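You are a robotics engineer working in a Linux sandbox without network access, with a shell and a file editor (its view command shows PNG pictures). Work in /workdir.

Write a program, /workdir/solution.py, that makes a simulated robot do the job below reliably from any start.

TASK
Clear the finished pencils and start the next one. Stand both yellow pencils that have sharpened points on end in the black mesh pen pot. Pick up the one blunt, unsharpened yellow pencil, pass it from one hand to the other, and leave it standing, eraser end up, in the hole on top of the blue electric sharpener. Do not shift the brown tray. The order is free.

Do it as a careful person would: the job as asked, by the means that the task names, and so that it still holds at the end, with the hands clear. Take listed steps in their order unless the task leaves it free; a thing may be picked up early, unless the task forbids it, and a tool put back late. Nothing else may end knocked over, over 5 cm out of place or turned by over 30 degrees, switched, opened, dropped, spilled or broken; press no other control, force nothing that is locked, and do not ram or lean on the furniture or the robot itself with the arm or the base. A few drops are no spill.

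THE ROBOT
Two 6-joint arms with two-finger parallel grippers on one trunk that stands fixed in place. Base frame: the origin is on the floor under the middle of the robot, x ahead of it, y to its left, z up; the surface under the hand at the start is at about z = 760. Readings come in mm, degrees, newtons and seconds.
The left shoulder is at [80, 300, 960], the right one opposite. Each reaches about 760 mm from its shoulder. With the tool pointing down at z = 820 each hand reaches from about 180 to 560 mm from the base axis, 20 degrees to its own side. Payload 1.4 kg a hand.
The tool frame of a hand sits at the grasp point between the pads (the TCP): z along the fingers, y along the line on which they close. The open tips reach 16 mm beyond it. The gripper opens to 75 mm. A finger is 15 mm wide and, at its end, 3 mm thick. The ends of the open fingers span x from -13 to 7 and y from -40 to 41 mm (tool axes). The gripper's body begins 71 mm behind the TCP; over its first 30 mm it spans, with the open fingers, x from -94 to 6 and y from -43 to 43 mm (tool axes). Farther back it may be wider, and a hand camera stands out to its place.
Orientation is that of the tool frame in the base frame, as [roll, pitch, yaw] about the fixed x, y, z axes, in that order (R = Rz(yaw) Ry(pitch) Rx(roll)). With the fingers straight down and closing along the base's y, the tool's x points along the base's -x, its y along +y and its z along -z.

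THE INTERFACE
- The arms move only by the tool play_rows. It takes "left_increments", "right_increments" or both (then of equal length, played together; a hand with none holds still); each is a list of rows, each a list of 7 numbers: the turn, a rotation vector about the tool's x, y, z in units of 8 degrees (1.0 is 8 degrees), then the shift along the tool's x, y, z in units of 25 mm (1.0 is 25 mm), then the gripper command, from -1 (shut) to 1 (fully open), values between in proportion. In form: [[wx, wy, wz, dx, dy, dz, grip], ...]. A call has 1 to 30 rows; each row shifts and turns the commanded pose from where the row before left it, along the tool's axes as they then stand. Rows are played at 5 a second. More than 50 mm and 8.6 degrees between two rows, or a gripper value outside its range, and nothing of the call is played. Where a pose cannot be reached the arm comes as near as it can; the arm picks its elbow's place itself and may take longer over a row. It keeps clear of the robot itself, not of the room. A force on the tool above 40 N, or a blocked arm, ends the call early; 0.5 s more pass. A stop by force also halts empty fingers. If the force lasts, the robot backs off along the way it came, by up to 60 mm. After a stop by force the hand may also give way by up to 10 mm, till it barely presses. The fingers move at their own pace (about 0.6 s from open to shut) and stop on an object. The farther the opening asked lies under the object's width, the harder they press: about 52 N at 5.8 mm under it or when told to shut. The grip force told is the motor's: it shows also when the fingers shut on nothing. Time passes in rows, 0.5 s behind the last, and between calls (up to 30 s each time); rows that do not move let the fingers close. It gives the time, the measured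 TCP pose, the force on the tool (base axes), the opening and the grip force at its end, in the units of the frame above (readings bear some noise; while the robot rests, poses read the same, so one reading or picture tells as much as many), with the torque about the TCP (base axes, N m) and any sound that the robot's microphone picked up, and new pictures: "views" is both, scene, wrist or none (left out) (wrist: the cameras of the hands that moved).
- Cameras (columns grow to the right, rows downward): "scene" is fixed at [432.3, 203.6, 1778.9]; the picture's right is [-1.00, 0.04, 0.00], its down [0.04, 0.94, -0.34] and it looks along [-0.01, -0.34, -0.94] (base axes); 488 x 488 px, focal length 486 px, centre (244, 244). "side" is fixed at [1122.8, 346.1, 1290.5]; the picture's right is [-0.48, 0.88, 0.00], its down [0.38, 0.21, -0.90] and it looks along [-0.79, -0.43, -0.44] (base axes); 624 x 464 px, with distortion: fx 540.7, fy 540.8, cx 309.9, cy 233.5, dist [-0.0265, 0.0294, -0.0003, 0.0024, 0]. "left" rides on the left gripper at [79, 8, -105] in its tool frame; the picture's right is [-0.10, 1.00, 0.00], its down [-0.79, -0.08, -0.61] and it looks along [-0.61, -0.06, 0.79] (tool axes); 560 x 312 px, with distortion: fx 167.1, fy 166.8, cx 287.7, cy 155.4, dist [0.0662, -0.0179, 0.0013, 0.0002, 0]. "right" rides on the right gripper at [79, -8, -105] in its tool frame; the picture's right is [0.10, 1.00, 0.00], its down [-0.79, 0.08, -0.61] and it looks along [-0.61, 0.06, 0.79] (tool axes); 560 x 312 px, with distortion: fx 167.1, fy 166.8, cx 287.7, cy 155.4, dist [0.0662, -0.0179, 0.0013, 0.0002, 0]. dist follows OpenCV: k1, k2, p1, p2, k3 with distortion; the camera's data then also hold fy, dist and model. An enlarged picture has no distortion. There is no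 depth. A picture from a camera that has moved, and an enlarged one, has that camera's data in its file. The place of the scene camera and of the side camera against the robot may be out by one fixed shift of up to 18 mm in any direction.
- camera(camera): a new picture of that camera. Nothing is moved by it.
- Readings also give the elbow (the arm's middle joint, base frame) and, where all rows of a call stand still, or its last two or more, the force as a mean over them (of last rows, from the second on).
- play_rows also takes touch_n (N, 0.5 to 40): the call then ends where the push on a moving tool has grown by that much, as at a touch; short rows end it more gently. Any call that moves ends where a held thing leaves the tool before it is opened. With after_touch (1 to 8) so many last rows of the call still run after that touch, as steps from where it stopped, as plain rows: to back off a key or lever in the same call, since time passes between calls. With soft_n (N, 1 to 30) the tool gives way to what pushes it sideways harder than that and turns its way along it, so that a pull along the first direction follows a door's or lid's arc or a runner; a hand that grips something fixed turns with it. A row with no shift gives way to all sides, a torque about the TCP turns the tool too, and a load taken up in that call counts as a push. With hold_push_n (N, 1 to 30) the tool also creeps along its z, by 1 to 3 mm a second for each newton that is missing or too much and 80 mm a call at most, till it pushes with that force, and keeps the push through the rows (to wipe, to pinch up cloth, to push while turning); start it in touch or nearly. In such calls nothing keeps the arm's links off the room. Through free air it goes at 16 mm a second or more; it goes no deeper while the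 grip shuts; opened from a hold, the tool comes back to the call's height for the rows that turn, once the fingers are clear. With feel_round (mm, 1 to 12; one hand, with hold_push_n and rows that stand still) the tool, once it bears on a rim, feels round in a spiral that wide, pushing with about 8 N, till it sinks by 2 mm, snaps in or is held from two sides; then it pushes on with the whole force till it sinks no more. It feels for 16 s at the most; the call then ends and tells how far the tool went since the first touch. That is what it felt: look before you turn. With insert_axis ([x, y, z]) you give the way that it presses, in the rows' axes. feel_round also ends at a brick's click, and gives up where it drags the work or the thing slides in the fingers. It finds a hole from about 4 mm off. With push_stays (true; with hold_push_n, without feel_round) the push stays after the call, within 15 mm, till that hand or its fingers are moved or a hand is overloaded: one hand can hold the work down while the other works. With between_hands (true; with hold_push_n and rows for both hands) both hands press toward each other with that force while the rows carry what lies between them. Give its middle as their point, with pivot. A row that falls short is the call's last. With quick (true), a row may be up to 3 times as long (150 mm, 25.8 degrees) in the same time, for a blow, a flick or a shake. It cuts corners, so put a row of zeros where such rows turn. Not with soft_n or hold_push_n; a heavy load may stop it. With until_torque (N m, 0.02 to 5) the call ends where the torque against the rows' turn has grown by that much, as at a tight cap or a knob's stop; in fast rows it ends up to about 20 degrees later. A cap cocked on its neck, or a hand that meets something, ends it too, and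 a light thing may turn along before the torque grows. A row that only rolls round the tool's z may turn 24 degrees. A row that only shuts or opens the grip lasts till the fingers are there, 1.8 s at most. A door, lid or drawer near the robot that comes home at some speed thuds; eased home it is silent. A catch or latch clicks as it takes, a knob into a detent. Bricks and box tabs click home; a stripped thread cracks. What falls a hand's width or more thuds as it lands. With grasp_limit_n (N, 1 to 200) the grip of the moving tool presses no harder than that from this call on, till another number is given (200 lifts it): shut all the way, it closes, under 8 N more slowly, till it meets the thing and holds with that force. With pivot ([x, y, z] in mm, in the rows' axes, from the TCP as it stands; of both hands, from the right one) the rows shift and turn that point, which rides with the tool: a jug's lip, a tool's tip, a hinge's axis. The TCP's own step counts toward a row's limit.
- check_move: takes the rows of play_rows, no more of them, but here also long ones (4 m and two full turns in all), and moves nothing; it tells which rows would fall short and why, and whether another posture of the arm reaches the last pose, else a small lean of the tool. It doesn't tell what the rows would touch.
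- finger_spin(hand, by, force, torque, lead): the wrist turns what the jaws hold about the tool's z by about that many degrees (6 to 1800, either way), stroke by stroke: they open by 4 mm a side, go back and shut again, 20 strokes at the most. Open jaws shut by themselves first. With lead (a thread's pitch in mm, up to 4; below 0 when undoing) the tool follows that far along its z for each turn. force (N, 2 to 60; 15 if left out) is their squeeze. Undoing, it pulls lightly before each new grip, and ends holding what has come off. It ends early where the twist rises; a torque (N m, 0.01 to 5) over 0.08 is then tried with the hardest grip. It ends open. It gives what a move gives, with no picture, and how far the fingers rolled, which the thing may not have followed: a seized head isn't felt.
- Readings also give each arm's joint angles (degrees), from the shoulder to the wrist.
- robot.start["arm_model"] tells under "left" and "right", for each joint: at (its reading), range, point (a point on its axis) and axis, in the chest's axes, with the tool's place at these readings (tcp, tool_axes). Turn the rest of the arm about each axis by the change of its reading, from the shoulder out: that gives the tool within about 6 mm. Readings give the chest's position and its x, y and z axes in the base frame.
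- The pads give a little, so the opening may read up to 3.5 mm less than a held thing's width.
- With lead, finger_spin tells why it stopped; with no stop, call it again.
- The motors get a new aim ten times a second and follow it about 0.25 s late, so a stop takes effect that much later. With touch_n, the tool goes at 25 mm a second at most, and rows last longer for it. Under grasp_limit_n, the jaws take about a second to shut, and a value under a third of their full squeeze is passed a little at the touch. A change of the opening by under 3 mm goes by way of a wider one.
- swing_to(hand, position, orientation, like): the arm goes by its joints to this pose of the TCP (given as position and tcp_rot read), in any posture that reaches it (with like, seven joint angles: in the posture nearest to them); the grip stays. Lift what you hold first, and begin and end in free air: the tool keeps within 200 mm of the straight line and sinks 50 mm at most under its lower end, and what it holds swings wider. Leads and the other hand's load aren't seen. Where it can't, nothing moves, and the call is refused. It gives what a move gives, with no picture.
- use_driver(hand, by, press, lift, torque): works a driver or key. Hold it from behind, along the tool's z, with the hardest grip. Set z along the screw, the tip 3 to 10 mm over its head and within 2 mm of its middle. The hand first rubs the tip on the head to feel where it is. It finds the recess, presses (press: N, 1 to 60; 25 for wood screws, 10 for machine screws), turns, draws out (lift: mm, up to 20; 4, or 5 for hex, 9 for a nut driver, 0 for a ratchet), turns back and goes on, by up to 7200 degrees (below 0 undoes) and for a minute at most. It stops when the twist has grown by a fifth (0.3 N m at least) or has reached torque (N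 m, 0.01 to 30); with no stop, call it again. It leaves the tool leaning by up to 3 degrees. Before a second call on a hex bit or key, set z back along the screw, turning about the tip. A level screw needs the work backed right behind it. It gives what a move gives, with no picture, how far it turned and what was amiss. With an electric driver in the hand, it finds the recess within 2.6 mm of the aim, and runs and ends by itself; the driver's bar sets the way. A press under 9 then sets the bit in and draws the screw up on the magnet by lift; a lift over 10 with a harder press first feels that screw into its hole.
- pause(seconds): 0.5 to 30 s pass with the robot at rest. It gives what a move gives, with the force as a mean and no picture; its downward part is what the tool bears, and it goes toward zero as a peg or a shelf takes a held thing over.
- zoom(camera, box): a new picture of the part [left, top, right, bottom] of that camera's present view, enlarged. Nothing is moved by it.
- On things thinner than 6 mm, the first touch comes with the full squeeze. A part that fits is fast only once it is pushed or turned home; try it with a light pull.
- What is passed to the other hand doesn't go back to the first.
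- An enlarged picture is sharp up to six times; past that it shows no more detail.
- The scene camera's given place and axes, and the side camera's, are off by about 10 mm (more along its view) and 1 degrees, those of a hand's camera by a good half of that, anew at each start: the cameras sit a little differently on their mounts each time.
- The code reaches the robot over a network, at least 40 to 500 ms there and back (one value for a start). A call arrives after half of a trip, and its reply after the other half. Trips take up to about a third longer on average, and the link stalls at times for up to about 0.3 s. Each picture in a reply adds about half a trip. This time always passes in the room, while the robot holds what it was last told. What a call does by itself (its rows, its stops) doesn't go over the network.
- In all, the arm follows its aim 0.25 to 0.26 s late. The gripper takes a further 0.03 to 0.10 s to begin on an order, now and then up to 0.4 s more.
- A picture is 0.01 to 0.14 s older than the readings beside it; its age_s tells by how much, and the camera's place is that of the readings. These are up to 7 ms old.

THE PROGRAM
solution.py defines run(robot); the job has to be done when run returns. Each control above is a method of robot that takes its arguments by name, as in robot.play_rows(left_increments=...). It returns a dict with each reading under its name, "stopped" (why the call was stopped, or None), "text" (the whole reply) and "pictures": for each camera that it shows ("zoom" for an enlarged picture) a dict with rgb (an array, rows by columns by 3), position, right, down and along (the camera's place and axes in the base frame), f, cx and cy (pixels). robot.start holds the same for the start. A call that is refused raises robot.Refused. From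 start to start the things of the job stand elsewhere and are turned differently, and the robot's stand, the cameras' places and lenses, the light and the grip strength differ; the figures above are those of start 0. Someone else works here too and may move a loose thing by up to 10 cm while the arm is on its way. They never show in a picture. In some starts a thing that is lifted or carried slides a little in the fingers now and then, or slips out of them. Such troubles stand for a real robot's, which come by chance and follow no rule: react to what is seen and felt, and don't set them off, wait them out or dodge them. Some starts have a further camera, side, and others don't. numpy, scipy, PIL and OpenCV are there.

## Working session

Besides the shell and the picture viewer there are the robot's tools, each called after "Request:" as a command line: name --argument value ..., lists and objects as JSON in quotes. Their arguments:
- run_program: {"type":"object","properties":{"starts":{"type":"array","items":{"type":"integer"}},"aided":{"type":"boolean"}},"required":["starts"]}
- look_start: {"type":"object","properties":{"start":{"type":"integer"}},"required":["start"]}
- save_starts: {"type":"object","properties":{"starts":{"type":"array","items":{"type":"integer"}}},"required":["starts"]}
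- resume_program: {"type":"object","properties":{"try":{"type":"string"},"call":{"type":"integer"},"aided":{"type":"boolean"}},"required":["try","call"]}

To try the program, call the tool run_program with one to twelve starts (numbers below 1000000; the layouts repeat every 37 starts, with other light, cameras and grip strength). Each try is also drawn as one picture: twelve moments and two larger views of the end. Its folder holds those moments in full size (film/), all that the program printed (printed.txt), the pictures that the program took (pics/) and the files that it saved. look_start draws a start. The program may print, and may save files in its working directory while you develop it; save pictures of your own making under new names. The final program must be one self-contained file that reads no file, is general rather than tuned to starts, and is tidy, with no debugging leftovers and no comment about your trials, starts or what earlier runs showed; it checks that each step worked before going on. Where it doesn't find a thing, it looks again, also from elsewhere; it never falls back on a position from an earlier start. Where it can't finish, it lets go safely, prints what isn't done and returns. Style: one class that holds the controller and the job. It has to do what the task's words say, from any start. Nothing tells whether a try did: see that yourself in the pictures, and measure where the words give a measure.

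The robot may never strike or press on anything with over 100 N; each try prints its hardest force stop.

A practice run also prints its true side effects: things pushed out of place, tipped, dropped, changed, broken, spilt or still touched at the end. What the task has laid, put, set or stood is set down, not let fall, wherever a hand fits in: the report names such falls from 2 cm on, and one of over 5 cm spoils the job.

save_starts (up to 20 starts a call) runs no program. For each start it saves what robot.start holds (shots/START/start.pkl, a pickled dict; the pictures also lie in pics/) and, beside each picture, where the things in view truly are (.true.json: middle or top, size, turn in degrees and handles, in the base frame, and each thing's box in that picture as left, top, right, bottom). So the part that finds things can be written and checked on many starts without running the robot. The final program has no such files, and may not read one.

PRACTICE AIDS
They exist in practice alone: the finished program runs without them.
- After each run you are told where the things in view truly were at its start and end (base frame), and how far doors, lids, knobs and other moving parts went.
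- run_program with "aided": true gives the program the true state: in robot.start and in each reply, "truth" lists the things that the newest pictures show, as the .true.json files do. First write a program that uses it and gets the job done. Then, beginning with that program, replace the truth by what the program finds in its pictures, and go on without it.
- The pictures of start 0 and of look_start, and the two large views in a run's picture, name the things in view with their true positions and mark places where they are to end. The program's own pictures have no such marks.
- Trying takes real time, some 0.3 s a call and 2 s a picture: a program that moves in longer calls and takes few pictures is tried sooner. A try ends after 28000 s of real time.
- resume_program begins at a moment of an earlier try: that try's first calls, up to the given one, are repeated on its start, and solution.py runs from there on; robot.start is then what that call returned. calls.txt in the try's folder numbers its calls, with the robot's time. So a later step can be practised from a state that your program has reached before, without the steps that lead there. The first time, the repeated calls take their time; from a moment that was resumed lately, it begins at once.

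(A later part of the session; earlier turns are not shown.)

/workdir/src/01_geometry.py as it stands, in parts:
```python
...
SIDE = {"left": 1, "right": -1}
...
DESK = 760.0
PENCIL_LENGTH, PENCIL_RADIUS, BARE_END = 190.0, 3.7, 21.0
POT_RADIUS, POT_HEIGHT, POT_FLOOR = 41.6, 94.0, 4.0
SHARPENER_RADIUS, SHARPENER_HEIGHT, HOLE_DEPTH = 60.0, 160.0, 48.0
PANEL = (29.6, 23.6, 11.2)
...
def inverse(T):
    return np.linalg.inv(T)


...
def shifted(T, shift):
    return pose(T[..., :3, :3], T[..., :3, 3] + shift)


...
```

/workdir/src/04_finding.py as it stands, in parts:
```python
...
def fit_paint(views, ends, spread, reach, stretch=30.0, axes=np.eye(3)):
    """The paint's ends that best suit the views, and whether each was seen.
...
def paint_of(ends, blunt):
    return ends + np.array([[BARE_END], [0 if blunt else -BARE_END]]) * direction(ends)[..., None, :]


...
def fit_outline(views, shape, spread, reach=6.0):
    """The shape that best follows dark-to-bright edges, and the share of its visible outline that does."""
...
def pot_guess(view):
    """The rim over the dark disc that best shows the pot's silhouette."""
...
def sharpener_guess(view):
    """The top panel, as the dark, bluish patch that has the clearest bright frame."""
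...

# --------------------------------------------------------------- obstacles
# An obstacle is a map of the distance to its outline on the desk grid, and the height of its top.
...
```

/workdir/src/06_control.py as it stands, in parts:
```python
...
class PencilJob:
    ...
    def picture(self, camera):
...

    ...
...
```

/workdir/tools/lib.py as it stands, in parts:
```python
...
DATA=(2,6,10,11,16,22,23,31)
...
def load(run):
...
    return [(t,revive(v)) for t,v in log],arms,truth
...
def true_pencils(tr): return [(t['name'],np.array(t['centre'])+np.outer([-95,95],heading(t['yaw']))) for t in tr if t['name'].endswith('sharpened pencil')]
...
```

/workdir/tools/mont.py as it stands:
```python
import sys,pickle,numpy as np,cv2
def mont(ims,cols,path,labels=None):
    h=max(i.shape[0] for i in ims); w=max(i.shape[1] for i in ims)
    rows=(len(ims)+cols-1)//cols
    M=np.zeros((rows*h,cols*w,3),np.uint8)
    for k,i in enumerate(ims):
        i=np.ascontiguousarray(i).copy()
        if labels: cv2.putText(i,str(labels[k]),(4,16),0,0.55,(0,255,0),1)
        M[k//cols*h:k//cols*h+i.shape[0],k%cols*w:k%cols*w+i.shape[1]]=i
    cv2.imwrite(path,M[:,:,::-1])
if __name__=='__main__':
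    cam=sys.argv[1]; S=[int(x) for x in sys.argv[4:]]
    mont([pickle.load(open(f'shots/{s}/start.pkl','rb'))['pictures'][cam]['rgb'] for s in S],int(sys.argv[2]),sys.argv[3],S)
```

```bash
    """The controller and the job. A step that goes wrong raises RuntimeError; the job then looks again."""

    def __init__(self, robot):
        self.robot, self.now = robot, robot.start
        self.arms = {hand: make_arm(hand, USUAL_ERRORS) for hand in SIDE}
        self.aim = {hand: self.read_pose(hand) for hand in SIDE}
        self.slack = dict.fromkeys(SIDE, 0.0)
        self.opening = dict.fromkeys(SIDE, FULL_OPENING)
        self.way_out = {}
        self.lenses, self.scene_error, self.tour_views = {}, np.eye(4), []
        self.obstacles = [disc(np.zeros(2), 2000, DESK + SHARPENER_HEIGHT)]
        self.pot = self.sharpener = self.seated = self.held = self.taker = None
        self.lying, self.potted = [], []
        self.times_laid = 0

    # ------------------------------------------------------------ readings

    def read_pose(self, hand):
        R = Rotation.from_euler("xyz", self.now[hand + "_tcp_rot"], degrees=True).as_matrix()
        return pose(R, self.now[hand + "_position"])

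    def read_joints(self, hand):
        return joints_for(NOMINAL[hand], self.read_pose(hand))

    def take_readings(self, reply):
        """Keeps a reply's readings, and the side of its play that each first joint now rests on."""
        before = {hand: self.read_joints(hand)[0] for hand in SIDE}
        self.now = reply
        for hand in SIDE:
            self.slack[hand] = np.clip(self.slack[hand] - (self.read_joints(hand)[0] - before[hand]) / USUAL_ERRORS[PLAY][0], -1, 1)

    def joints(self, hand):
        """The true joint angles."""
        q = self.read_joints(hand)
        return q + joint_errors(self.arms[hand], q, self.slack[hand])

    def tool(self, hand):
        return forward(self.arms[hand], self.joints(hand))

    def posture(self, hand):
        return self.arms[hand], self.joints(hand), self.now[hand + "_grip_width"]

    def grips_pencil(self, hand):
        return 2.5 < self.now[hand + "_grip_width"] < 10

    def carries(self, hand):
        return self.held is not None and self.held.hand == hand

    def held_ends(self):
        return apply(self.tool(self.held.hand) @ self.held.grip, SHAFT)

    def room(self, hand=None, without=None, more=()):
        """All that is known to be in the way; for one hand, the other arm and its load too."""
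        obstacles = self.obstacles + [disc(shape, radius, shape[2]) for shape, radius in
                                      ((self.pot, POT_RADIUS), (self.sharpener, SHARPENER_RADIUS)) if shape is not None]
        pencils = [p.ends for p in self.lying if p is not without] + self.potted + [self.seated] * (self.seated is not None)
        if hand and self.carries(OTHER[hand]):
            pencils.append(self.held_ends())
        arm = [arm_cloud(*self.posture(OTHER[hand]))] if hand else []
        return make_room(obstacles, [*(points_along(ends, 25) for ends in pencils), *arm, *more])

    # -------------------------------------------------------------- motion

    def send(self, hand, aims, **options):
        """Plays commanded poses, and checks that the arm went free and still has its pencil."""
        for first in range(0, len(aims), 30):
            rows = []
            for T in aims[first:first + 30]:
                step = inverse(self.aim[hand]) @ T
                rows.append([*turn_vector(step[:3, :3]) / 8, *step[:3, 3] / 25, 2 * self.opening[hand] / FULL_OPENING - 1])
                self.aim[hand] = T
            self.take_readings(self.robot.play_rows(**{hand + "_increments": np.array(rows).tolist()}, **options))
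            if self.now["stopped"]:
                self.aim[hand] = self.read_pose(hand)
            if self.held is not None and not self.grips_pencil(self.held.hand):
                self.held = None
                raise RuntimeError("the pencil has slipped out of the fingers")
            if self.now["stopped"]:
                raise RuntimeError(f"the {hand} arm was stopped: {self.now['stopped']}")

    def play(self, hand, path, rest=2):
        """Runs an arm along true joint angles, leading each joint by its friction."""
        before = self.read_joints(hand)
        lead = joints_for(NOMINAL[hand], self.aim[hand]) - before
        slack, last, aims = self.slack[hand], self.joints(hand)[0], []
        for true in path:
            if abs(true[0] - last) > 0.04:
                slack, last = -np.sign(true[0] - last), true[0]
            q = true - joint_errors(self.arms[hand], true, slack)
            way = np.sign(q - before) * (np.abs(q - before) > 0.04)
            ahead = np.clip(lead * way, FRICTION, 2 * FRICTION) if len(path) == 1 else FRICTION
            lead, before = np.where(way == 0, lead + before - q, way * ahead), q
            aims.append(forward(NOMINAL[hand], q + lead))
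        self.send(hand, aims + aims[-1:] * rest)

    def line(self, hand, goal, step=15.0):
        self.play(hand, joints_for(self.arms[hand], straight_path(self.tool(hand), goal, step)))

    def settle(self, hand, goal, tolerance):
        """Goes straight to a pose and corrects until the readings show the hand there."""
        self.line(hand, goal)
        for _ in range(4):
            if norm(self.tool(hand)[:3, 3] - goal[:3, 3]) > tolerance:
                self.line(hand, goal)

    def route(self, hand, goal, room):
        load = apply(self.held.grip, points_along(SHAFT, 16)) if self.carries(hand) else np.zeros((0, 3))
        return find_route(self.arms[hand], room, self.joints(hand), goal, OPENING, load)

    def travel(self, hand, goal):
        """Goes round all that is in the way to true joint angles."""
        path = self.route(hand, goal, self.room(hand))
        if path is None:
            raise RuntimeError(f"there is no free way for the {hand} arm")
        self.play(hand, path)

    def travel_to(self, hand, T):
        self.travel(hand, joints_for(self.arms[hand], T))

    def park(self, hand):
        if np.abs(self.joints(hand) - mirrored(hand, PARK)).max() > 3:
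            self.travel(hand, mirrored(hand, PARK))

    def set_opening(self, hand, width):
        self.opening[hand] = width
        self.send(hand, [self.aim[hand]] * 4)

    def withdraw(self, hand):
        """Leaves a tight place by its planned way out, with the fingers open unless they carry the pencil."""
        if not self.carries(hand) and self.opening[hand] < OPENING:
            self.set_opening(hand, OPENING)
        if hand in self.way_out:
            self.line(hand, self.way_out.pop(hand), 10.0)

    def release(self, hand, way_out):
        self.held, self.way_out[hand] = None, way_out
        self.withdraw(hand)

    # ------------------------------------------------------------ pictures

    def placed(self, camera, picture):
        """A picture as a view, with its camera's true pose."""
        view = make_view(camera, picture)
        if camera in SIDE:
            view.q, view.slack, view.tool = self.read_joints(camera), self.slack[camera], self.tool(camera)
            view.T = hand_camera_pose(self.arms[camera], view)
        else:
            view.T = self.scene_error @ view.given
        view.free = free_depth(view, [self.posture(hand) for hand in SIDE])
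        return view

    def picture(self, camera):
        return self.placed(camera, self.robot.camera(camera=camera)["pictures"][camera])

    def close_up(self, camera, points, margin=30.0):
        """An enlarged view of points and their surroundings, as far as the camera has them in its picture."""
        view = SimpleNamespace(**vars(self.lenses[camera]))
        if camera in SIDE:
            view.T = self.tool(camera) @ inverse(view.tool) @ view.T
        size = np.array(view.grey.shape[::-1])
        uv = pixels(view, (points[:, None] + margin * np.vstack([np.eye(3), -np.eye(3)])).reshape(-1, 3))
        uv = uv[((uv >= 0) & (uv < size)).all(1)]
        if not len(uv) or np.ptp(uv, axis=0).min() < 10:
            return self.picture(camera)
        box = [*np.floor(uv.min(0)), *np.ceil(uv.max(0))]
        return self.placed(camera, self.robot.zoom(camera=camera, box=[int(b) for b in box])["pictures"]["zoom"])

    def look_at(self, targets, earlier, keep_clear=()):
        """Takes a free hand's camera to where it best shows a row of targets, and returns its enlarged view."""
        rooms = {hand: self.room(hand, more=keep_clear) for hand in SIDE if not self.carries(hand)}
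        choices = [(merit, hand, q) for hand, room in rooms.items()
                   for merit, q in plan_views(self.arms[hand], room, self.lenses[hand], targets, earlier)]
        for merit, hand, q in sorted(choices, key=lambda choice: -choice[0])[:8]:
            if merit > 0 and (path := self.route(hand, q, self.room(hand))) is not None:
                self.play(hand, path)
                return [self.close_up(hand, targets)]
        return []

    def search(self, find, targets, views):
        """Adds hand views of the targets, two at first, until `find` makes something of the views; else None."""
        for count in range(4):
            views = views + self.look_at(targets, views[-2:])
            if count and (found := find(views)) is not None:
                return found
        return None

    def tour(self):
        views = []
        for hand in SIDE:
            for q in TOUR:
                path = joint_path(self.arms[hand], self.joints(hand), mirrored(hand, q))
                self.play(hand, path)
                views.append(self.picture(hand))
            self.play(hand, joint_path(self.arms[hand], self.joints(hand), mirrored(hand, PARK)))
        return views

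    def calibrate(self):
        """Raises and parks both arms, then finds the errors of arms and cameras from a tour of pictures."""
        for hand in SIDE:
            self.line(hand, shifted(self.tool(hand), 90 * Z), 25.0)
            self.opening[hand] = OPENING
            self.play(hand, joint_path(self.arms[hand], self.joints(hand), mirrored(hand, PARK)))
        views = [self.picture("scene"), *self.tour()]
        self.arms, poses, agreeing = calibrate(views)
        if agreeing[0] < 10 or np.median(agreeing) < 15:
            raise RuntimeError("the cameras could not be calibrated")
        for view, T in zip(views, poses):
            view.T = T
        self.scene_error, self.tour_views = poses[0] @ inverse(views[0].given), views[1:]
        self.lenses = {camera: self.picture(camera) for camera in ("scene", *SIDE)}

    # ------------------------------------------------------------- looking

    def find_shape(self, scene, known, guess_in, spread):
        """The pot's rim or the sharpener's panel: where it was if it still shows there, else wherever it shows now."""
        if known is not None:
            shape, share = fit_outline([self.close_up("scene", known[None, :3], 70)], known, spread * KEEP_SIZE, 4.0)
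            if share > 0.3:
                return shape
        for view in [scene, *self.tour_views[::3]]:
            if (guess := guess_in(view)) is not None:
                views = [self.close_up("scene", guess[None, :3], 70), *self.tour_views]
                shape, share = fit_outline(views, guess, spread if self.tour_views else spread * KEEP_SIZE, 5.0)
                if share > 0.3:
                    return shape
        return None

    def find_lying(self, view):
        """Adds the pencils that a view shows lying and that are not yet known."""
        for stripe in yellow_stripes(view):
            known = [p.ends for p in self.lying] + self.potted + [self.seated] * (self.seated is not None)
            if any((distance_to_segment(points_along(stripe, 10), at_height(view, ends, stripe[0, 2])) < 9).mean() > 0.45 for ends in known):
                continue
            first = self.close_up("scene", stripe, 50) if view.camera == "scene" else view
            pencil = lying_pencil(first, stripe, self.tour_views) if self.tour_views else None
            pencil = pencil or self.search(lambda views: lying_pencil(first, stripe, views[1:]), points_along(stripe, 6), [first])
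            self.lying += [pencil] * (pencil is not None)
            for hand in SIDE:
                self.park(hand)

    def look_round(self):
        """Finds anew where the pot, the sharpener and the pencils are."""
        for hand in SIDE:
            self.withdraw(hand)
        for hand in SIDE:
            self.park(hand)
        scene = self.picture("scene")
        self.pot = self.find_shape(scene, self.pot, pot_guess, POT_SPREAD)
        self.sharpener = self.find_shape(scene, self.sharpener, sharpener_guess, PANEL_SPREAD)
        if self.pot is None or self.sharpener is None:
            raise RuntimeError("the pot or the sharpener is not to be seen")
        self.obstacles = fixed_obstacles(scene, [pencil_of(stripe, False) for stripe in yellow_stripes(scene)])
        self.lying = [pencil for pencil in self.lying if self.still_there(pencil)]
        self.find_lying(scene)
        self.tour_views = []

    def still_there(self, pencil):
        ends = follow_pencil([self.close_up("scene", pencil.ends)], pencil.ends, pencil.blunt, (8, 8, 0.1), 6.0)
        return ends is not None and norm(ends - pencil.ends).max() < 4

    def check_pot(self, views):
        """Finds the pencils that stand in the pot."""
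        rim = self.pot[:3]
        targets = rim + np.outer(np.linspace(10, 80, 6), Z)
        views = views + [self.close_up("scene", targets, 90)]
        for _ in range(2):
            views += self.look_at(targets, views[-2:])
        self.potted = potted_pencils(views, rim)

    def measure_grip(self, views):
        """Sets the held pencil's grip right by views of it."""
        held, tool = self.held, self.tool(self.held.hand)
        ends = held_pencil(views, tool, self.held_ends(), held.blunt)
        if ends is not None:
            held.grip = inverse(tool) @ frame(direction(ends), (tool @ held.grip)[:3, 1], ends[1])
        return ends

    # ------------------------------------------------------------ choosing

    def grip_uses(self, blunt):
        """For each hand, how well each grip of the table serves the pencil's next step."""
        room, grips = self.room(), make_grip(GRIP_AT, GRIP_TILT, GRIP_FLIP, 7.0)

        def rate(plan, wanted):
            return {hand: np.array([plan(self.arms[hand], grip)[1] if want else -np.inf for grip, want in zip(grips, wanted)]) for hand in SIDE}

        if not blunt:
            frames = pot_frames(self.pot[:3], self.potted)
            return rate(lambda arm, grip: plan_potting(arm, room, grip, *frames, 200), GRIP_AT > 110)
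        seating = rate(lambda arm, grip: plan_seating(arm, room, grip, self.sharpener[:3]), GRIP_AT > 60)
        apart = np.abs(GRIP_AT[:, None] - GRIP_AT) >= HANDS_APART
        uses = {hand: np.where(apart, seating[OTHER[hand]], -np.inf).max(1) for hand in SIDE}
        return {self.taker: seating[self.taker]} if self.taker else uses

    def choose_pick(self, pencil):
        """The best grasp, as hand, grip and ends; and where to lay the pencil first, if no grasp serves its next step."""
        room, uses = self.room(without=pencil), self.grip_uses(pencil.blunt)
        picks = [(hand, *pick) for hand in SIDE for pick in possible_picks(self.arms[hand], room, pencil.ends, not pencil.blunt)]
        choices = [(merit + uses[hand][k], hand, grip, ends, None) for hand, merit, k, grip, ends in picks if hand in uses]
        if max((choice[0] for choice in choices), default=-np.inf) < 6 - 10 * self.times_laid:
            spots = laying_spots(self.arms, room, uses, not pencil.blunt)
            for hand, merit, _, grip, ends in sorted(picks, key=lambda pick: 0.03 * abs(GRIP_AT[pick[2]] - 95) - pick[1])[:12]:
                choices.append((merit + plan_laying(self.arms[hand], room, grip, *spots)[1] - 20, hand, grip, ends, spots))
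        merit, *choice = max(choices, key=lambda choice: choice[0], default=[-np.inf])
        if merit == -np.inf:
            raise RuntimeError("a pencil lies where no hand can grasp it")
        return choice

    # --------------------------------------------------------------- steps

    def pick_up(self, pencil):
        hand, grip, ends, spots = self.choose_pick(pencil)
        arm, on_desk = self.arms[hand], lies_on_desk(ends)
        self.travel_to(hand, hover(arm, lying_frame(ends) @ inverse(grip)))
        views = [self.close_up(camera, points_along(ends, 12)) for camera in (hand, "scene")]
        ends = follow_pencil(views, ends, pencil.blunt, (8, 8, 0.01 if on_desk else 1.5), 10.0)
        if ends is None:
            raise RuntimeError("the pencil is no longer where it was seen")
        grasp = lying_frame(ends) @ inverse(grip)
        self.way_out[hand] = hover(arm, grasp)
        self.settle(hand, hover(arm, grasp, 20), 1.5)
        self.line(hand, shifted(grasp, -4 * on_desk * Z), 3.0)
        self.set_opening(hand, 0.0)
        self.lying = [other for other in self.lying if other is not pencil]
        if not self.grips_pencil(hand):
            raise RuntimeError("the fingers missed the pencil")
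        self.held = SimpleNamespace(hand=hand, grip=grip, blunt=pencil.blunt, spots=spots)
        self.withdraw(hand)

    def bring(self, plan):
        """Carries the pencil to the first pose of a plan, until pictures show that it sits in the fingers as planned.

        Returns the plan's poses, set right for the measured grip, and the views; or None if there is no plan.
        """
        held = self.held
        hand, arm = held.hand, self.arms[held.hand]
        for _ in range(4):
            self.park(OTHER[hand])
            planned = held.grip
            if (poses := plan(planned)) is None:
                return None
            self.travel_to(hand, poses[0])
            targets = points_along(self.held_ends(), 12)
            later = [arm_cloud(arm, joints_for(arm, T), OPENING) for T in poses]
            views = [self.close_up("scene", targets, 60)]
            views += self.look_at(targets, views, later)
            if self.measure_grip(views) is None and self.search(self.measure_grip, targets, views) is None:
                raise RuntimeError("the held pencil is not to be seen")
            if norm(apply(held.grip, SHAFT) - apply(planned, SHAFT)).max() < 10:
                return [T @ planned @ inverse(held.grip) for T in poses], views
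        raise RuntimeError("the pencil keeps sliding in the fingers")

    def lay_down(self):
        """Lays the held pencil on free desk, where it can be grasped in a way that serves better."""
        hand, room = self.held.hand, self.room()
        spots = self.held.spots or laying_spots(self.arms, room, self.grip_uses(self.held.blunt), not self.held.blunt)
        brought = self.bring(lambda grip: plan_laying(self.arms[hand], room, grip, *spots)[0])
        if brought is None:
            raise RuntimeError("there is no place to lay the pencil")
        over, down = brought[0]
        self.way_out[hand] = over
        self.line(hand, down, 6.0)
        self.lying.append(SimpleNamespace(ends=self.held_ends() * [1, 1, 0] + (DESK + PENCIL_RADIUS) * Z, blunt=self.held.blunt))
        self.times_laid += 1
        self.release(hand, over)

    def put_in_pot(self):
        hand, room, frames = self.held.hand, self.room(), pot_frames(self.pot[:3], self.potted)
        brought = self.bring(lambda grip: plan_potting(self.arms[hand], room, grip, *frames)[0])
        if brought is None:
            return self.lay_down()
        (over, down, back), _ = brought
        views = [self.close_up(camera, self.pot[None, :3], 70) for camera in ("scene", *SIDE)]
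        pot, share = fit_outline(views, self.pot, POT_SPREAD * KEEP_SIZE)
        if share < 0.25:
            raise RuntimeError("the pot is no longer where it was seen")
        self.way_out[hand] = over
        self.line(hand, over)
        self.line(hand, down, 6.0)
        self.release(hand, back)
        self.times_laid = 0
        before = len(self.potted)
        self.obstacles.append(disc(self.pot, 90, DESK + PENCIL_LENGTH))
        self.park(hand)
        self.check_pot([])
        if len(self.potted) <= before:
            raise RuntimeError("the pencil does not show in the pot")

    def hand_over(self):
        held, room = self.held, self.room()
        giver, taker = held.hand, OTHER[held.hand]
        grips = make_grip(GRIP_AT, GRIP_TILT, GRIP_FLIP, 9.0)
        merits = np.array([plan_seating(self.arms[taker], room, grip, self.sharpener[:3])[1] for grip in grips])
        meeting = {}

        def plan(grip):
            apart = np.abs(GRIP_AT - (grip[:3, 3] - PAD) @ grip[:3, 0])
            merit = np.where(apart > HANDS_APART - 15, merits + 0.2 * np.minimum(apart, HANDS_APART) - tilt_cost(False), -np.inf)
            for k in np.argsort(-merit)[:min(6, np.isfinite(merit).sum())]:
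                if found := plan_meeting(self.arms[giver], self.arms[taker], room, grip, grips[k]):
                    meeting.update(grip=grips[k], roll=spin(X, found[1]))
                    return [found[0]]
            return None

        def take_pose(back):
            T = self.tool(giver) @ held.grip @ meeting["roll"] @ inverse(meeting["grip"])
            return shifted(T, -back * T[:3, 2])

        if self.bring(plan) is None:
            return self.lay_down()
        self.travel_to(taker, take_pose(60))
        targets = points_along(self.held_ends(), 12)
        if self.measure_grip([self.close_up(camera, targets) for camera in ("scene", *SIDE)]) is None:
            raise RuntimeError("the held pencil is not to be seen")
        self.way_out[taker] = take_pose(60)
        self.settle(taker, take_pose(28), 1.5)
        self.line(taker, take_pose(0), 4.0)
        self.set_opening(taker, 0.0)
        if not self.grips_pencil(taker):
            raise RuntimeError("the second hand missed the pencil")
        del self.way_out[taker]
        held.hand, held.grip, self.taker = taker, meeting["grip"], taker
        self.way_out[giver] = shifted(self.tool(giver), -60 * self.tool(giver)[:3, 2])
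        self.withdraw(giver)

    def put_in_sharpener(self):
        hand, room, hole = self.held.hand, self.room(), self.sharpener[:3]
        brought = self.bring(lambda grip: plan_seating(self.arms[hand], room, grip, hole)[0])
        if brought is None:
            return self.lay_down()
        (over, down, back), _ = brought
        self.line(hand, over)
        later = [arm_cloud(self.arms[hand], joints_for(self.arms[hand], T), OPENING) for T in (down, back)]
        targets, views = hole + np.outer(np.linspace(0, 100, 8), Z), []
        for _ in range(2):
            views += self.look_at(targets, views, later)
        panel, share = fit_outline(views, self.sharpener, PANEL_SPREAD * [1, 1, 1, 1, 0.01, 0.01, 0.01], 4.0)
        if share < 0.3 or self.measure_grip(views) is None:
            raise RuntimeError("the sharpener is no longer where it was seen")
        down = frame(-Z, (down @ self.held.grip)[:3, 1], panel[:3] - HOLE_DEPTH * Z) @ inverse(self.held.grip)
        self.way_out[hand] = over
        self.settle(hand, shifted(down, (HOLE_DEPTH + 6) * Z), 0.6)
        self.line(hand, down, 1.5)
        self.release(hand, shifted(down, -55 * down[:3, 2]))
        self.seated = hole + np.outer([PENCIL_LENGTH - HOLE_DEPTH, -HOLE_DEPTH], Z)
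        self.park(hand)
        self.seated = self.search(lambda views: seated_pencil(views, hole), hole + np.outer(np.linspace(10, 140, 8), Z), [])

    def next_step(self):
        if self.held is None:
            if not self.lying:
                raise RuntimeError("a pencil is not to be seen")
            self.pick_up(min(self.lying, key=lambda pencil: (pencil.blunt, pencil.ends[:, 2].max())))
        if self.held.spots:
            return self.lay_down()
        if self.held.blunt and self.held.hand != self.taker:
            self.hand_over()
        if self.held is not None:
            self.put_in_sharpener() if self.held.blunt else self.put_in_pot()

    def left_to_do(self):
        return ["a sharpened pencil is not in the pot"] * (2 - len(self.potted)) + ["the blunt pencil is not in the sharpener"] * (self.seated is None)

    def run(self):
        self.calibrate()
        for _ in range(10):
            try:
                self.look_round()
                if not self.left_to_do():
                    break
                self.next_step()
            except RuntimeError as trouble:
                print(f"Looking again: {trouble}.")
        print("Not done: " + "; ".join(self.left_to_do()) if self.left_to_do() else "Done.")


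def run(robot):
    PencilJob(robot).run()
EOF
python3 - <<'EOF'
p='/workdir/src/05_planning.py'; s=open(p).read()
s=s.replace('''def hover(''','''def lies_on_desk(ends):
    return ends[:, 2].max() < DESK + 12


def hover(''')
s=s.replace("on_desk = ends[:, 2].max() < DESK + 14","on_desk = lies_on_desk(ends)")
s=s.replace("GRIP_AT, GRIP_TILT, GRIP_FLIP =","HANDS_APART = 60.0\nGRIP_AT, GRIP_TILT, GRIP_FLIP =")
open(p,'w').write(s)
p='/workdir/src/04_finding.py'; s=open(p).read()
s=s.replace('''def outline(shape''','''POT_SPREAD = np.array([10, 10, 10, 1e-3, 1e-3, 1e-3, 5])
PANEL_SPREAD = np.array([10, 10, 10, 10, 5, 5, 5])
KEEP_SIZE = np.array([1, 1, 0.01, 1, 0.01, 0.01, 0.01])


def outline(shape''')
s=s.replace("    if ends[:, 2].max() < DESK + 12:\n","    if lies_on_desk(ends):\n")
open(p,'w').write(s)
EOF
cat > dev/debug.py <<'EOF'


# ================= development only
import pickle, time, functools, traceback, os
np.set_printoptions(suppress=True, linewidth=190, precision=1)
T0 = time.time()
def say(*a): print(*[np.round(x,1) if isinstance(x,(float,np.floating)) else x for x in a], flush=True)
def pdesc(g):
    return f"at{(g[:3,3]-PAD)@g[:3,0]:.1f} ang{np.degrees(np.arctan2(g[2,0],g[0,0])):.1f} y{apply(g,SHAFT)[:,1]} dep{(g[:3,3]-PAD)@g[:3,2]:.1f}"
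class Spy:
    def __init__(s, robot): s.robot=robot; s.start=robot.start; s.Refused=robot.Refused; s.n=0; s.pics=0; s.last=robot.start
    def __getattr__(s, name):
        f=getattr(s.robot,name)
        def g(**k):
            s.n+=1; r=f(**k); s.pics+=len(r.get('pictures') or {}); s.last=r
            if r.get('stopped') or 'sound' in r and r['sound']: say('   !!',s.n,name,r.get('stopped'),r.get('sound'),r['text'][:160].replace('\n',' '))
            return r
        return g
class Dev(PencilJob):
    def stamp(s): return f"[c{s.robot.n} p{s.robot.pics} t{s.now['t']:.0f} r{time.time()-T0:.0f}]"
    def placed(s,camera,picture):
        v=super().placed(camera,picture); v.id=s.robot.pics
        if s.lenses:
            d={k:x for k,x in vars(v).items() if k not in('grey','yellow','rgb','free')}
            d['jpg']=cv2.imencode('.png',v.rgb)[1]; d['free']=cv2.imencode('.png',np.clip(v.free,0,6e4).astype(np.uint16))[1]
            os.makedirs('v',exist_ok=True); pickle.dump(d,open(f'v/{v.id}.pkl','wb'))
        return v
    def snapshot(s):
        d={k:x for k,x in vars(s).items() if k not in('robot','now','tour_views','lenses','obstacles')}
        d['lenses']={c:{k:x for k,x in vars(v).items() if k not in('grey','yellow')} for c,v in s.lenses.items()}
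        d['obstacles']=[(m.astype(np.float16),t) for m,t in s.obstacles]; d['n']=s.robot.n; d['pics']=s.robot.pics
        import zlib; open(f's{s.robot.n}.pkl','wb').write(zlib.compress(pickle.dumps(d),1))
    def restore(s,path):
        import zlib; d=pickle.loads(zlib.decompress(open(path,'rb').read())); s.robot.n=d.pop('n'); s.robot.pics=d.pop('pics')
        for v in d['lenses'].values(): v['grey']=v['rgb'].mean(2,dtype=np.float32); v['yellow']=v['grey']
        d['lenses']={c:SimpleNamespace(**v) for c,v in d['lenses'].items()}; d['obstacles']=[(m.astype(np.float32),t) for m,t in d['obstacles']]
        vars(s).update(d)
    def miss(s,hand,T):
        A=s.tool(hand); return f"miss {A[:3,3]-T[:3,3]} {norm(turn_vector(A[:3,:3]@T[:3,:3].T)):.1f}deg F{np.array(s.now[hand+'_force'])}"
    def travel(s,hand,goal):
        super().travel(hand,goal)
        if np.abs(s.joints(hand)-goal).max()>1.0: say('   travel off',hand,s.joints(hand)-goal,goal)
    def line(s,hand,goal,step=15.):
        super().line(hand,goal,step)
        if step<8 and VERBOSE: say('   line',hand[0],goal[:3,3],s.miss(hand,goal))
    def settle(s,hand,goal,tol):
        n=s.robot.n; super().settle(hand,goal,tol)
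        if VERBOSE: say('   settle',hand[0],s.robot.n-n,s.miss(hand,goal))
    def set_opening(s,hand,w):
        super().set_opening(hand,w)
        if w==0 and VERBOSE: say('   shut',hand[0],s.now[hand+'_grip_width'],s.now[hand+'_finger_force'])
    def measure_grip(s,views):
        g=s.held.grip; r=super().measure_grip(views)
        say('   grip',[v.id for v in views],pdesc(g),'->',pdesc(s.held.grip) if r is not None else None); return r
    def choose_pick(s,pencil):
        r=super().choose_pick(pencil); say('   pick',r[0],pdesc(r[1]),r[2].ravel(),'relocate' if r[3] else ''); return r
    def look_round(s):
        super().look_round()
        say('   pot',s.pot[[0,1,2,6]],'shp',s.sharpener[:4],'potted',len(s.potted),'lying',*[('B' if p.blunt else 'S')+str(p.ends.ravel().round().astype(int).tolist()) for p in s.lying])
VERBOSE=True
def _wrap(name):
    f=getattr(Dev,name)
    def g(s,*a,**k):
        say(s.stamp(),name)
        if s.lenses and not s.tour_views: s.snapshot()
        return f(s,*a,**k)
    setattr(Dev,name,g)
for _n in ('calibrate','look_round','pick_up','lay_down','put_in_pot','hand_over','put_in_sharpener'): _wrap(_n)
def run(robot):
    job=Dev(Spy(robot)); job.run(); say(job.stamp())
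EOF
cat > build.sh <<'EOF'
#!/bin/bash
cd /workdir; cat src/0*.py "$@" > solution.py; python3 -m py_compile solution.py && python3 -m pyflakes solution.py 2>/dev/null; wc -l solution.py
EOF
chmod +x build.sh; ./build.sh dev/debug.py
cat > tools/lib.py <<'EOF'
import sys,pickle,glob,time,os,zlib
for f in sorted(glob.glob('/workdir/src/0[1-6]*.py')): exec(compile(open(f).read(),f,'exec'))
sys.path.insert(0,'/workdir/tools')
from mont import mont
np.set_printoptions(suppress=True,linewidth=170,precision=1)
DATA=(2,6,10,11,16,22,23,31)
def revive(d):
    v=SimpleNamespace(**d)
    if 'jpg' in d: v.rgb=cv2.imdecode(v.jpg,-1); v.free=cv2.imdecode(v.free,-1).astype(np.float32)
    if 'clear' in d: v.free=np.where(v.clear>0,FAR,0).astype(np.float32)
    v.grey=v.rgb.mean(2,dtype=np.float32); v.yellow=v.rgb@np.float32([-0.5,1.5,-1.3]); return v
def rundir(run): return run if os.path.isdir(str(run)) else sorted(glob.glob(f'/workdir/runs/{run}*'))[0]
def load(run):
    log,arms,truth=pickle.load(open(rundir(run)+'/log2.pkl','rb'))[:3]
    return [(t,revive(v)) for t,v in log],arms,truth
def V(run,i): return revive(pickle.load(open(f'{rundir(run)}/v/{i}.pkl','rb')))
def S(run,n): return SimpleNamespace(**pickle.loads(zlib.decompress(open(f'{rundir(run)}/s{n}.pkl','rb').read())))
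def true_pencils(tr): return [(t['name'],np.array(t['centre'])+np.outer([-95,95],heading(t['yaw']))) for t in tr if t['name'].endswith('sharpened pencil')]
def poly(im,uv,col=(0,255,0)):
    cv2.polylines(im,[(np.clip(np.asarray(uv),-3e3,3e3)*8).astype(np.int32)],False,col,1,cv2.LINE_AA,3)
def outlined(v):
    im=v.rgb.copy(); im[cv2.morphologyEx(np.uint8(v.free==FAR),cv2.MORPH_GRADIENT,np.ones((2,2)))>0]=(0,255,255); return im
EOF
cat > tools/v.py <<'EOF'
exec(open('/workdir/tools/lib.py').read())
# v.py run cols scale ids
ids=[]
for i in sys.argv[4:]:
    a,_,b=i.partition('-'); ids+=list(range(int(a),int(b or a)+1))
k=float(sys.argv[3]); mont([cv2.resize(outlined(V(sys.argv[1],i)),None,fx=k,fy=k,interpolation=cv2.INTER_AREA) for i in ids],int(sys.argv[2]),'/workdir/view/a.png',ids)
EOF
cat > tools/t2.py <<'EOF'
exec(open('/workdir/tools/lib.py').read())
for s in DATA:
    log,E,tr=load(f'runs/006_start{s}'); W=[v for t,v in log if t=='survey']; Zs=[v for t,v in log if t.startswith('zoom') and 'sharpened' in t and v.camera=='scene']
    t0=time.time(); st=yellow_stripes(W[0]); print('==',s,len(st),end=' ')
    for e in st:
        k=np.argmin([norm(e.mean(0)-p.mean(0)) for n,p in true_pencils(tr)]); n,p=true_pencils(tr)[k]
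        r=lying_pencil(Zs[k],e,W[1:])
        if r is None: print(n[:5],None,end=' '); continue
        pp=paint_of(r.ends,r.blunt)
        print(n[:5],int(r.blunt),round(direction(r.ends)@direction(p)),(r.ends-p).mean(0) ,f'{goes_on([Zs[k]],pp):.2f} {goes_on([Zs[k]],pp[::-1]):.2f}',end=' | ')
    print(round(time.time()-t0))
EOF
OMP_NUM_THREADS=1 python3 tools/t2.py
```

```text
1649 solution.py
== 2 3 unsha 1 1 [-2.1  4.6 -0.5] 0.01 0.61 | sharp 0 -1 [ 1.5  4.4 -1.3] 0.23 0.53 | sharp 0 1 [ 0.7  2.2 -0.3] 0.14 0.18 | 3
== 6 3 unsha 1 1 [-7.3 -6.1  1.2] 0.01 0.56 | sharp 0 -1 [-2.7 -6.   0.7] 0.21 0.56 | sharp 0 1 [-5.1 -4.1 -0.3] 0.08 0.15 | 3
== 10 3 unsha 1 1 [-0.4  1.9  2.8] 0.00 0.45 | sharp 0 -1 [2.7 1.7 2.1] 0.13 0.50 | sharp 0 -1 [ 0.9  2.3 -0.3] 0.06 0.25 | 3
== 11 3 unsha 1 1 [-7.2  2.2  3.4] 0.01 0.54 | sharp 0 -1 [-2.2  2.5  3.1] 0.08 0.51 | sharp 0 -1 [-2.7  1.8 -0.3] 0.04 0.67 | 3
== 16 3 unsha 1 1 [-6.1 -0.8  5.4] 0.00 0.56 | sharp 0 -1 [-1.3 -1.   4.1] 0.08 0.54 | sharp 0 -1 [-2.  -2.5 -0.3] 0.03 0.17 | 3
== 22 3 unsha 1 1 [-5.5  2.5  2.2] 0.01 0.59 | sharp 0 -1 [-1.8  2.5  1.9] 0.21 0.60 | sharp 0 -1 [-3.4  1.6 -0.3] 0.13 0.64 | 3
== 23 3 unsha 1 1 [-4.1  2.   3.1] 0.01 0.60 | sharp 0 -1 [-0.5  2.1  3.1] 0.32 0.57 | sharp 0 -1 [-0.1  2.  -0.3] 0.10 0.18 | 3
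== 31 3 unsha 1 1 [-2.4 -0.2  4.7] 0.01 0.59 | sharp 0 -1 [1.1 0.1 4.3] 0.25 0.60 | sharp 0 -1 [ 1.  -0.2 -0.3] 0.16 0.17 | 3
```

```bash
cd /workdir; cat > tools/t9.py <<'EOF'
exec(open('/workdir/tools/lib.py').read())
for s in DATA:
    log,E,tr=load(f'runs/006_start{s}'); W=[v for t,v in log if t=='survey']; sc=W[0]; Zs=[v for t,v in log if t.startswith('zoom') and v.camera=='scene']
    p,sh=fit_outline(Zs+W[1:],pot_guess(sc),POT_SPREAD,5.); q,sh2=fit_outline(Zs+W[1:],sharpener_guess(sc),PANEL_SPREAD,5.)
    out=[]
    for n,e in true_pencils(tr):
        r,_=fit_paint(Zs+W[1:],paint_of(e,n[0]=='u'),30.,10.); out.append(r[:,2]-e[:,2])
    print(s,'pot',(p[2]-854).round(1),'panel',(q[2]-920).round(1),q[4:],*out,round(sh,2),round(sh2,2))
EOF
OMP_NUM_THREADS=1 python3 tools/t9.py
```

```text
2 pot -0.5 panel -0.1 [29.6 23.5 11.2] [-1.2 -0.7] [-1.7 -0.8] [ 1.6 -3.4] 0.59 0.93
6 pot 2.0 panel 1.6 [29.5 23.5 11.2] [1.1 0.4] [-0.2  1.6] [ 3.5 -1.8] 0.7 0.96
10 pot 3.5 panel 3.2 [29.4 23.3 11.5] [2.3 1.4] [1.9 2.3] [4.3 0.8] 0.58 0.98
11 pot 3.6 panel 4.8 [29.6 23.7 11. ] [1.8 2.1] [2.9 3.6] [5.4 0.5] 0.59 0.92
16 pot 5.2 panel 5.6 [29.7 23.6 11.1] [3.1 3.5] [4.1 4.6] [7.2 3. ] 0.65 0.93
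22 pot 2.7 panel 2.4 [29.5 23.7 11.1] [1.  2.1] [1.5 2.2] [ 4.3 -0.7] 0.73 0.95
23 pot 3.2 panel 3.7 [29.6 23.3 11.4] [2.6 2.5] [2.6 3.4] [4.9 0.8] 0.61 0.93
31 pot 4.7 panel 3.9 [29.7 23.6 11.1] [3.  2.6] [4.4 4.1] [6.3 2.6] 0.67 0.92
```

```bash
cd /workdir; python3 - <<'EOF'
p='/workdir/src/06_control.py'; s=open(p).read()
a=s.index("        self.arms, poses, agreeing = calibrate(views)"); b=s.index("    # ------------------------------------------------------------- looking")
s=s[:a]+'''        arms, poses, agreeing = calibrate(views)
        if agreeing[0] < 10 or np.median(agreeing) < 15:
            raise RuntimeError("the cameras could not be calibrated")
        for view, T in zip(views, poses):
            view.T = T
        rise = level_error(views)
        for view in views:
            view.T = shifted(view.T, rise * Z)
        for arm in arms.values():
            arm.base = shifted(arm.base, rise * Z)
        self.arms, self.scene_error, self.tour_views = arms, views[0].T @ inverse(views[0].given), views[1:]
        self.lenses = {camera: self.picture(camera) for camera in ("scene", *SIDE)}

'''+s[b:]
open(p,'w').write(s)
p='/workdir/src/04_finding.py'; s=open(p).read()
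s=s.replace('''# --------------------------------------------------------------- obstacles''','''def level_error(views):
    """By how much the views have to rise to show the sharpener's top at its height over the desk."""
    guess = sharpener_guess(views[0])
    panel, share = (None, 0) if guess is None else fit_outline(views, guess, PANEL_SPREAD, 5.0)
    return DESK + SHARPENER_HEIGHT - panel[2] if share > 0.5 else 0.0


# --------------------------------------------------------------- obstacles''')
open(p,'w').write(s)
p='/workdir/src/01_geometry.py'; s=open(p).read()
s=s.replace("HOLE_DEPTH = 60.0, 160.0, 48.0","HOLE_DEPTH = 60.0, 161.0, 48.0").replace("POT_FLOOR = 41.6, 94.0, 4.0","POT_FLOOR = 41.6, 95.0, 4.0")
open(p,'w').write(s)
EOF
./build.sh dev/debug.py
```

```text
1661 solution.py
```

Request:
run_program --starts '[0]'

```text
start 0: the program ran to its end; ended at 490 s after 219 calls; force stops 0; side effects: none; picture: runs/007_start0/film.png
truly, at the start (base frame, mm): sharpened pencil middle [364.0, -19.0, 764.0], turned 146.0 degrees; pen pot top [728.0, -79.0, 764.0], turned 29.0 degrees; sharpened pencil middle [534.0, -202.0, 820.0], turned -173.0 degrees; unsharpened pencil middle [544.0, -295.0, 821.0], turned 2.0 degrees; electric sharpener hole top [423.0, 141.0, 872.0], turned -96.0 degrees; steel ruler middle [403.0, -321.0, 780.0], turned -90.0 degrees; shavings bin middle [410.0, 153.0, 859.0], turned -96.0 degrees; hole punch lever middle [525.0, -388.0, 846.0], turned to -0.0 degrees (shut 0.0, open 16.0); sharpener rotor middle [423.0, 141.0, 874.0], turned to -0.0 degrees (shut 0.0, open 360.0); pencil tray middle [535.0, -312.0, 802.0], turned -90.0 degrees; sharpener lead middle [498.0, 222.0, 771.0]; electric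 pencil sharpener middle [423.0, 141.0, 840.0], turned -96.0 degrees; hole punch middle [535.0, -388.0, 807.0], turned -90.0 degrees; eraser middle [360.0, 440.0, 766.0], turned -65.0 degrees; small barrel plug middle [414.0, 87.0, 781.0], turned -6.0 degrees; square work board middle [611.0, -351.0, 782.0], turned -89.0 degrees
truly, at the end (base frame, mm): sharpened pencil middle [744.0, -90.0, 841.0], turned 148.0 degrees; pen pot top [728.0, -79.0, 764.0], turned 29.0 degrees; sharpened pencil middle [752.0, -68.0, 847.0], turned 178.0 degrees; unsharpened pencil middle [423.0, 141.0, 967.0], turned -107.0 degrees; electric sharpener hole top [423.0, 141.0, 872.0], turned -96.0 degrees; hole punch lever middle [524.0, -393.0, 846.0], turned to -0.0 degrees (shut 0.0, open 16.0); eraser middle [360.0, 440.0, 766.0], turned -65.0 degrees; steel ruler middle [403.0, -321.0, 780.0], turned -90.0 degrees; hole punch middle [534.0, -393.0, 807.0], turned -90.0 degrees; thick black cable middle [384.0, -731.0, 753.0]; pencil tray middle [534.0, -317.0, 802.0], turned -91.0 degrees
truly, parts that move: hole punch lever turns from 0 (shut) to 16 (open) degrees: -0 at the start, -0 to -0 on the way, -0 at the end; sharpener rotor turns from 0 (shut) to 360 (open) degrees: -0 at the start, -0 to -0 on the way, -0 at the end; outlet switch turns from -9 (shut) to 9 (open) degrees: 9 at the start, 9 to 9 on the way, 9 at the end; clamp lever turns from -3 (shut) to 75 (open) degrees: -0.5 at the start, -0.5 to -0.5 on the way, -0.5 at the end
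pick right at125.0 ang0.0 y[0. 0.] dep4.3 [454.2 -73.6 763.7 297.6  34.1 763.7] 
   settle r 2 miss [-0.3 -0.9 -0.7] 0.2deg F[-3.6 -3.   0.4]
   line r [398.8 -35.4 772. ] miss [-1.3  0.2  5.6] 0.3deg F[-3.2 -1.   4. ]
   shut r 7.0 52.1
[c91 p44 t176 r222] put_in_pot
   grip [45, 46] at125.0 ang0.0 y[0. 0.] dep4.3 -> at126.2 ang-0.1 y[2.7 0.8] dep4.9
   line r [740.1 -92.4 890.7] miss [-1.  -0.2  0.7] 0.3deg F[0.3 0.1 1.4]
[c110 p52 t225 r281] look_round
   pot [738.6 -79.9 856.5  41.6] shp [432.7 141.  921.   83.9] potted 2 lying B[457, -298, 825, 647, -292, 820] S[451, -213, 821, 640, -190, 820]
[c118 p57 t240 r304] pick_up
   pick right at135.0 ang-16.0 y[0. 0.] dep0.4 [ 640.1 -190.3  820.4  451.5 -213.4  820.9] 
   settle r 5 miss [-0.8  0.8 -2. ] 0.2deg F[-3.7 -1.7  0.8]
   line r [ 580.5 -197.2  828.2] miss [0.7 0.6 2.6] 0.4deg F[-7.  -1.  -0.8]
   shut r 6.9 51.9
[c129 p59 t266 r329] put_in_pot
   grip [60, 61] at135.0 ang-16.0 y[0. 0.] dep0.4 -> at137.7 ang-15.9 y[0.5 0.2] dep3.0
   line r [747.8 -69.4 900. ] miss [-0.6  1.4  1.4] 0.6deg F[0.9 0.4 1.7]
Looking again: the pencil does not show in the pot.
[c148 p67 t316 r387] look_round
   travel off right [ 0.2  0.7 -1.2  1.   0.   0.2] [-40.  -5.  75.  70.   0.   0.]
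   pot [738.6 -79.9 856.5  41.5] shp [432.7 140.9 921.   84.1] potted 2 lying B[458, -302, 825, 648, -296, 822]
[c164 p74 t361 r430] pick_up
   pick right at155.0 ang172.0 y[-0.  0.] dep-0.7 [ 457.9 -302.5  824.9  647.8 -296.3  821.5] 
   settle r 5 miss [-1.1  0.3  0.7] 0.3deg F[3.5 0.1 0.3]
   line r [ 488.7 -301.5  831.3] miss [ 2.6 -0.4  3.8] 0.6deg F[-2.6 -0.1  1.8]
   shut r 6.9 52.5
[c175 p76 t379 r449] hand_over
   grip [77, 78] at155.0 ang172.0 y[-0.  0.] dep-0.7 -> at157.1 ang171.4 y[-0.8  0.5] dep3.3
   grip [79, 80, 81] at157.1 ang171.4 y[-0.8  0.5] dep3.3 -> at155.1 ang171.5 y[0.  1.9] dep3.8
   settle l 2 miss [ 0.1 -0.2 -1.1] 0.2deg F[-1.  -1.  -2.1]
   line l [539.1  45.  996. ] miss [-0.9  0.1 -0.7] 0.4deg F[-2.9  1.5  1.6]
   shut l 7.0 52.0
[c189 p81 t410 r493] put_in_sharpener
   grip [82, 83] at95.0 ang16.0 y[0. 0.] dep1.4 -> at95.4 ang14.5 y[-0.1 -0.1] dep4.1
   grip [84, 85] at95.4 ang14.5 y[-0.1 -0.1] dep4.1 -> at97.2 ang15.1 y[1.7 1.5] dep2.9
   settle l 4 miss [ 0.2 -0.   0.3] 0.2deg F[-1.8 -0.3 -0.4]
   line l [421.7 141.4 970. ] miss [ 0.3  1.3 -0.6] 0.2deg F[1.5 0.9 2.6]
[c214 p87 t480 r586] look_round
   pot [738.6 -79.9 856.5  41.5] shp [432.8 141.  921.   84.1] potted 2 lying
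Done.
[c219 p90 t489 r600]
```

View /workdir/runs/007_start0/film.png

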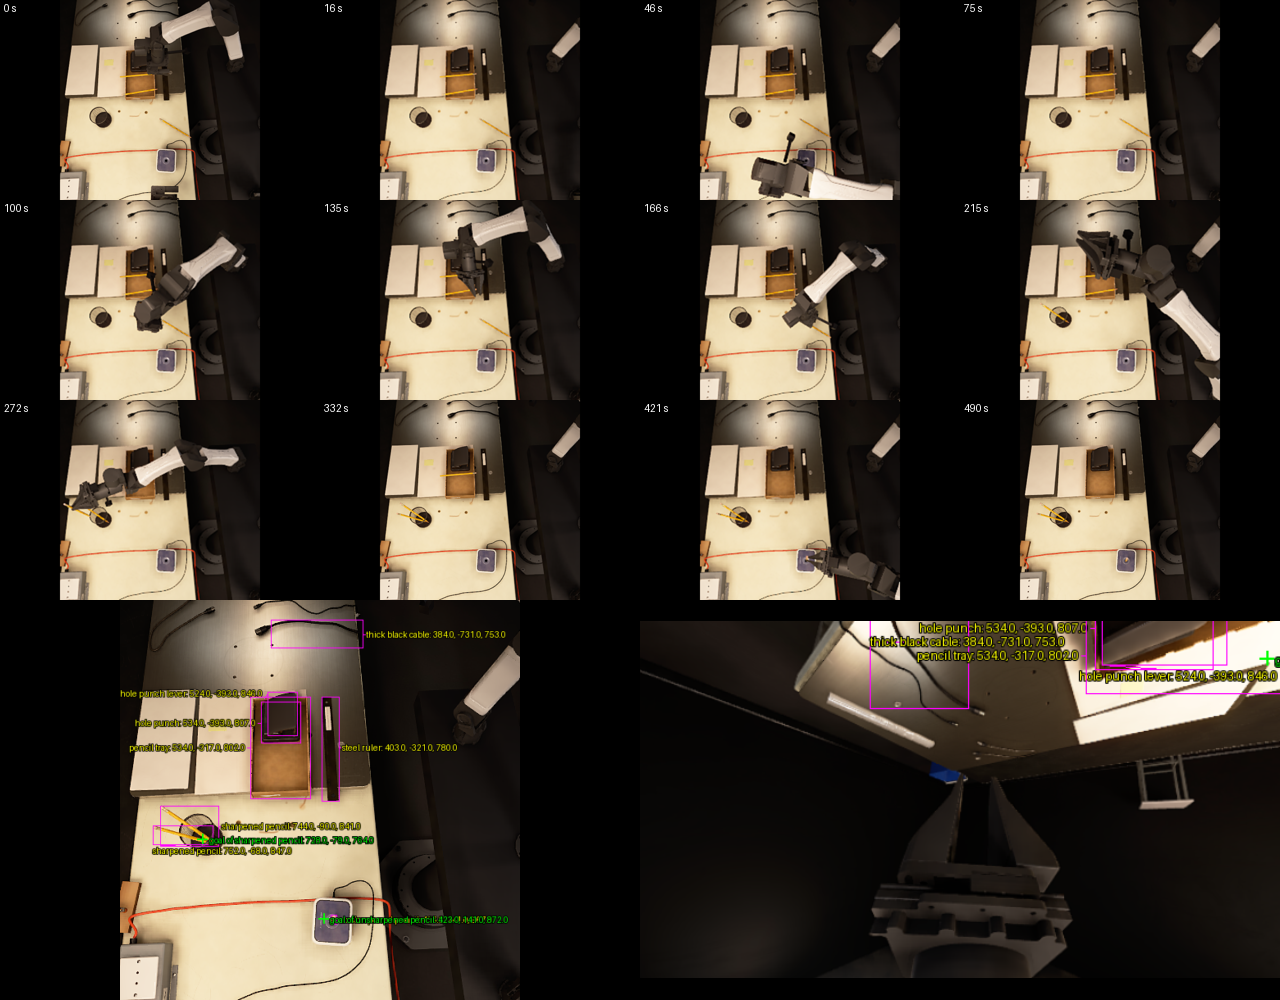

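```bash
cd /workdir; head -12 runs/007_start0/printed.txt; sed -n '108,150p' runs/007_start0/calls.txt | cut -c1-150; OMP_NUM_THREADS=1 python3 tools/v.py 007 3 0.8 57-62
```

```text
[c0 p0 t0 r0] calibrate
[c76 p36 t140 r184] look_round
   pot [738.4 -79.8 856.5  41.6] shp [433.  140.8 921.   84. ] potted 0 lying B[457, -298, 825, 647, -292, 820] S[451, -213, 821, 640, -190, 820] S[298, 34, 764, 454, -74, 764]
[c83 p42 t152 r201] pick_up
   pick right at125.0 ang0.0 y[0. 0.] dep4.3 [454.2 -73.6 763.7 297.6  34.1 763.7] 
   settle r 2 miss [-0.3 -0.9 -0.7] 0.2deg F[-3.6 -3.   0.4]
   line r [398.8 -35.4 772. ] miss [-1.3  0.2  5.6] 0.3deg F[-3.2 -1.   4. ]
   shut r 7.0 52.1
[c91 p44 t176 r222] put_in_pot
   grip [45, 46] at125.0 ang0.0 y[0. 0.] dep4.3 -> at126.2 ang-0.1 y[2.7 0.8] dep4.9
   line r [740.1 -92.4 890.7] miss [-1.  -0.2  0.7] 0.3deg F[0.3 0.1 1.4]
[c110 p52 t225 r281] look_round
108 218.1 s zoom
109 224.8 s play_rows
110 224.9 s zoom
111 232.1 s play_rows
112 233.9 s play_rows
113 240.2 s play_rows
114 240.4 s camera
115 240.7 s zoom
116 241.0 s zoom
117 242.9 s zoom
118 243.2 s zoom
119 252.0 s play_rows
120 252.2 s zoom
121 252.4 s zoom
122 254.3 s play_rows
123 255.5 s play_rows
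124 256.8 s play_rows
125 258.1 s play_rows
126 259.4 s play_rows
127 261.9 s play_rows
128 263.5 s play_rows
129 266.0 s play_rows
130 271.8 s play_rows
131 272.0 s zoom
132 279.1 s play_rows
133 280.4 s play_rows
134 280.6 s zoom
135 281.1 s zoom
136 281.4 s zoom
137 281.7 s camera
138 283.1 s play_rows
139 288.0 s play_rows
140 289.7 s play_rows
141 291.9 s play_rows
142 297.7 s play_rows
143 297.9 s zoom
144 305.1 s play_rows
145 309.5 s play_rows
146 309.7 s zoom
147 316.4 s play_rows
148 316.6 s zoom
149 323.7 s play_rows
150 325.6 s play_rows
```

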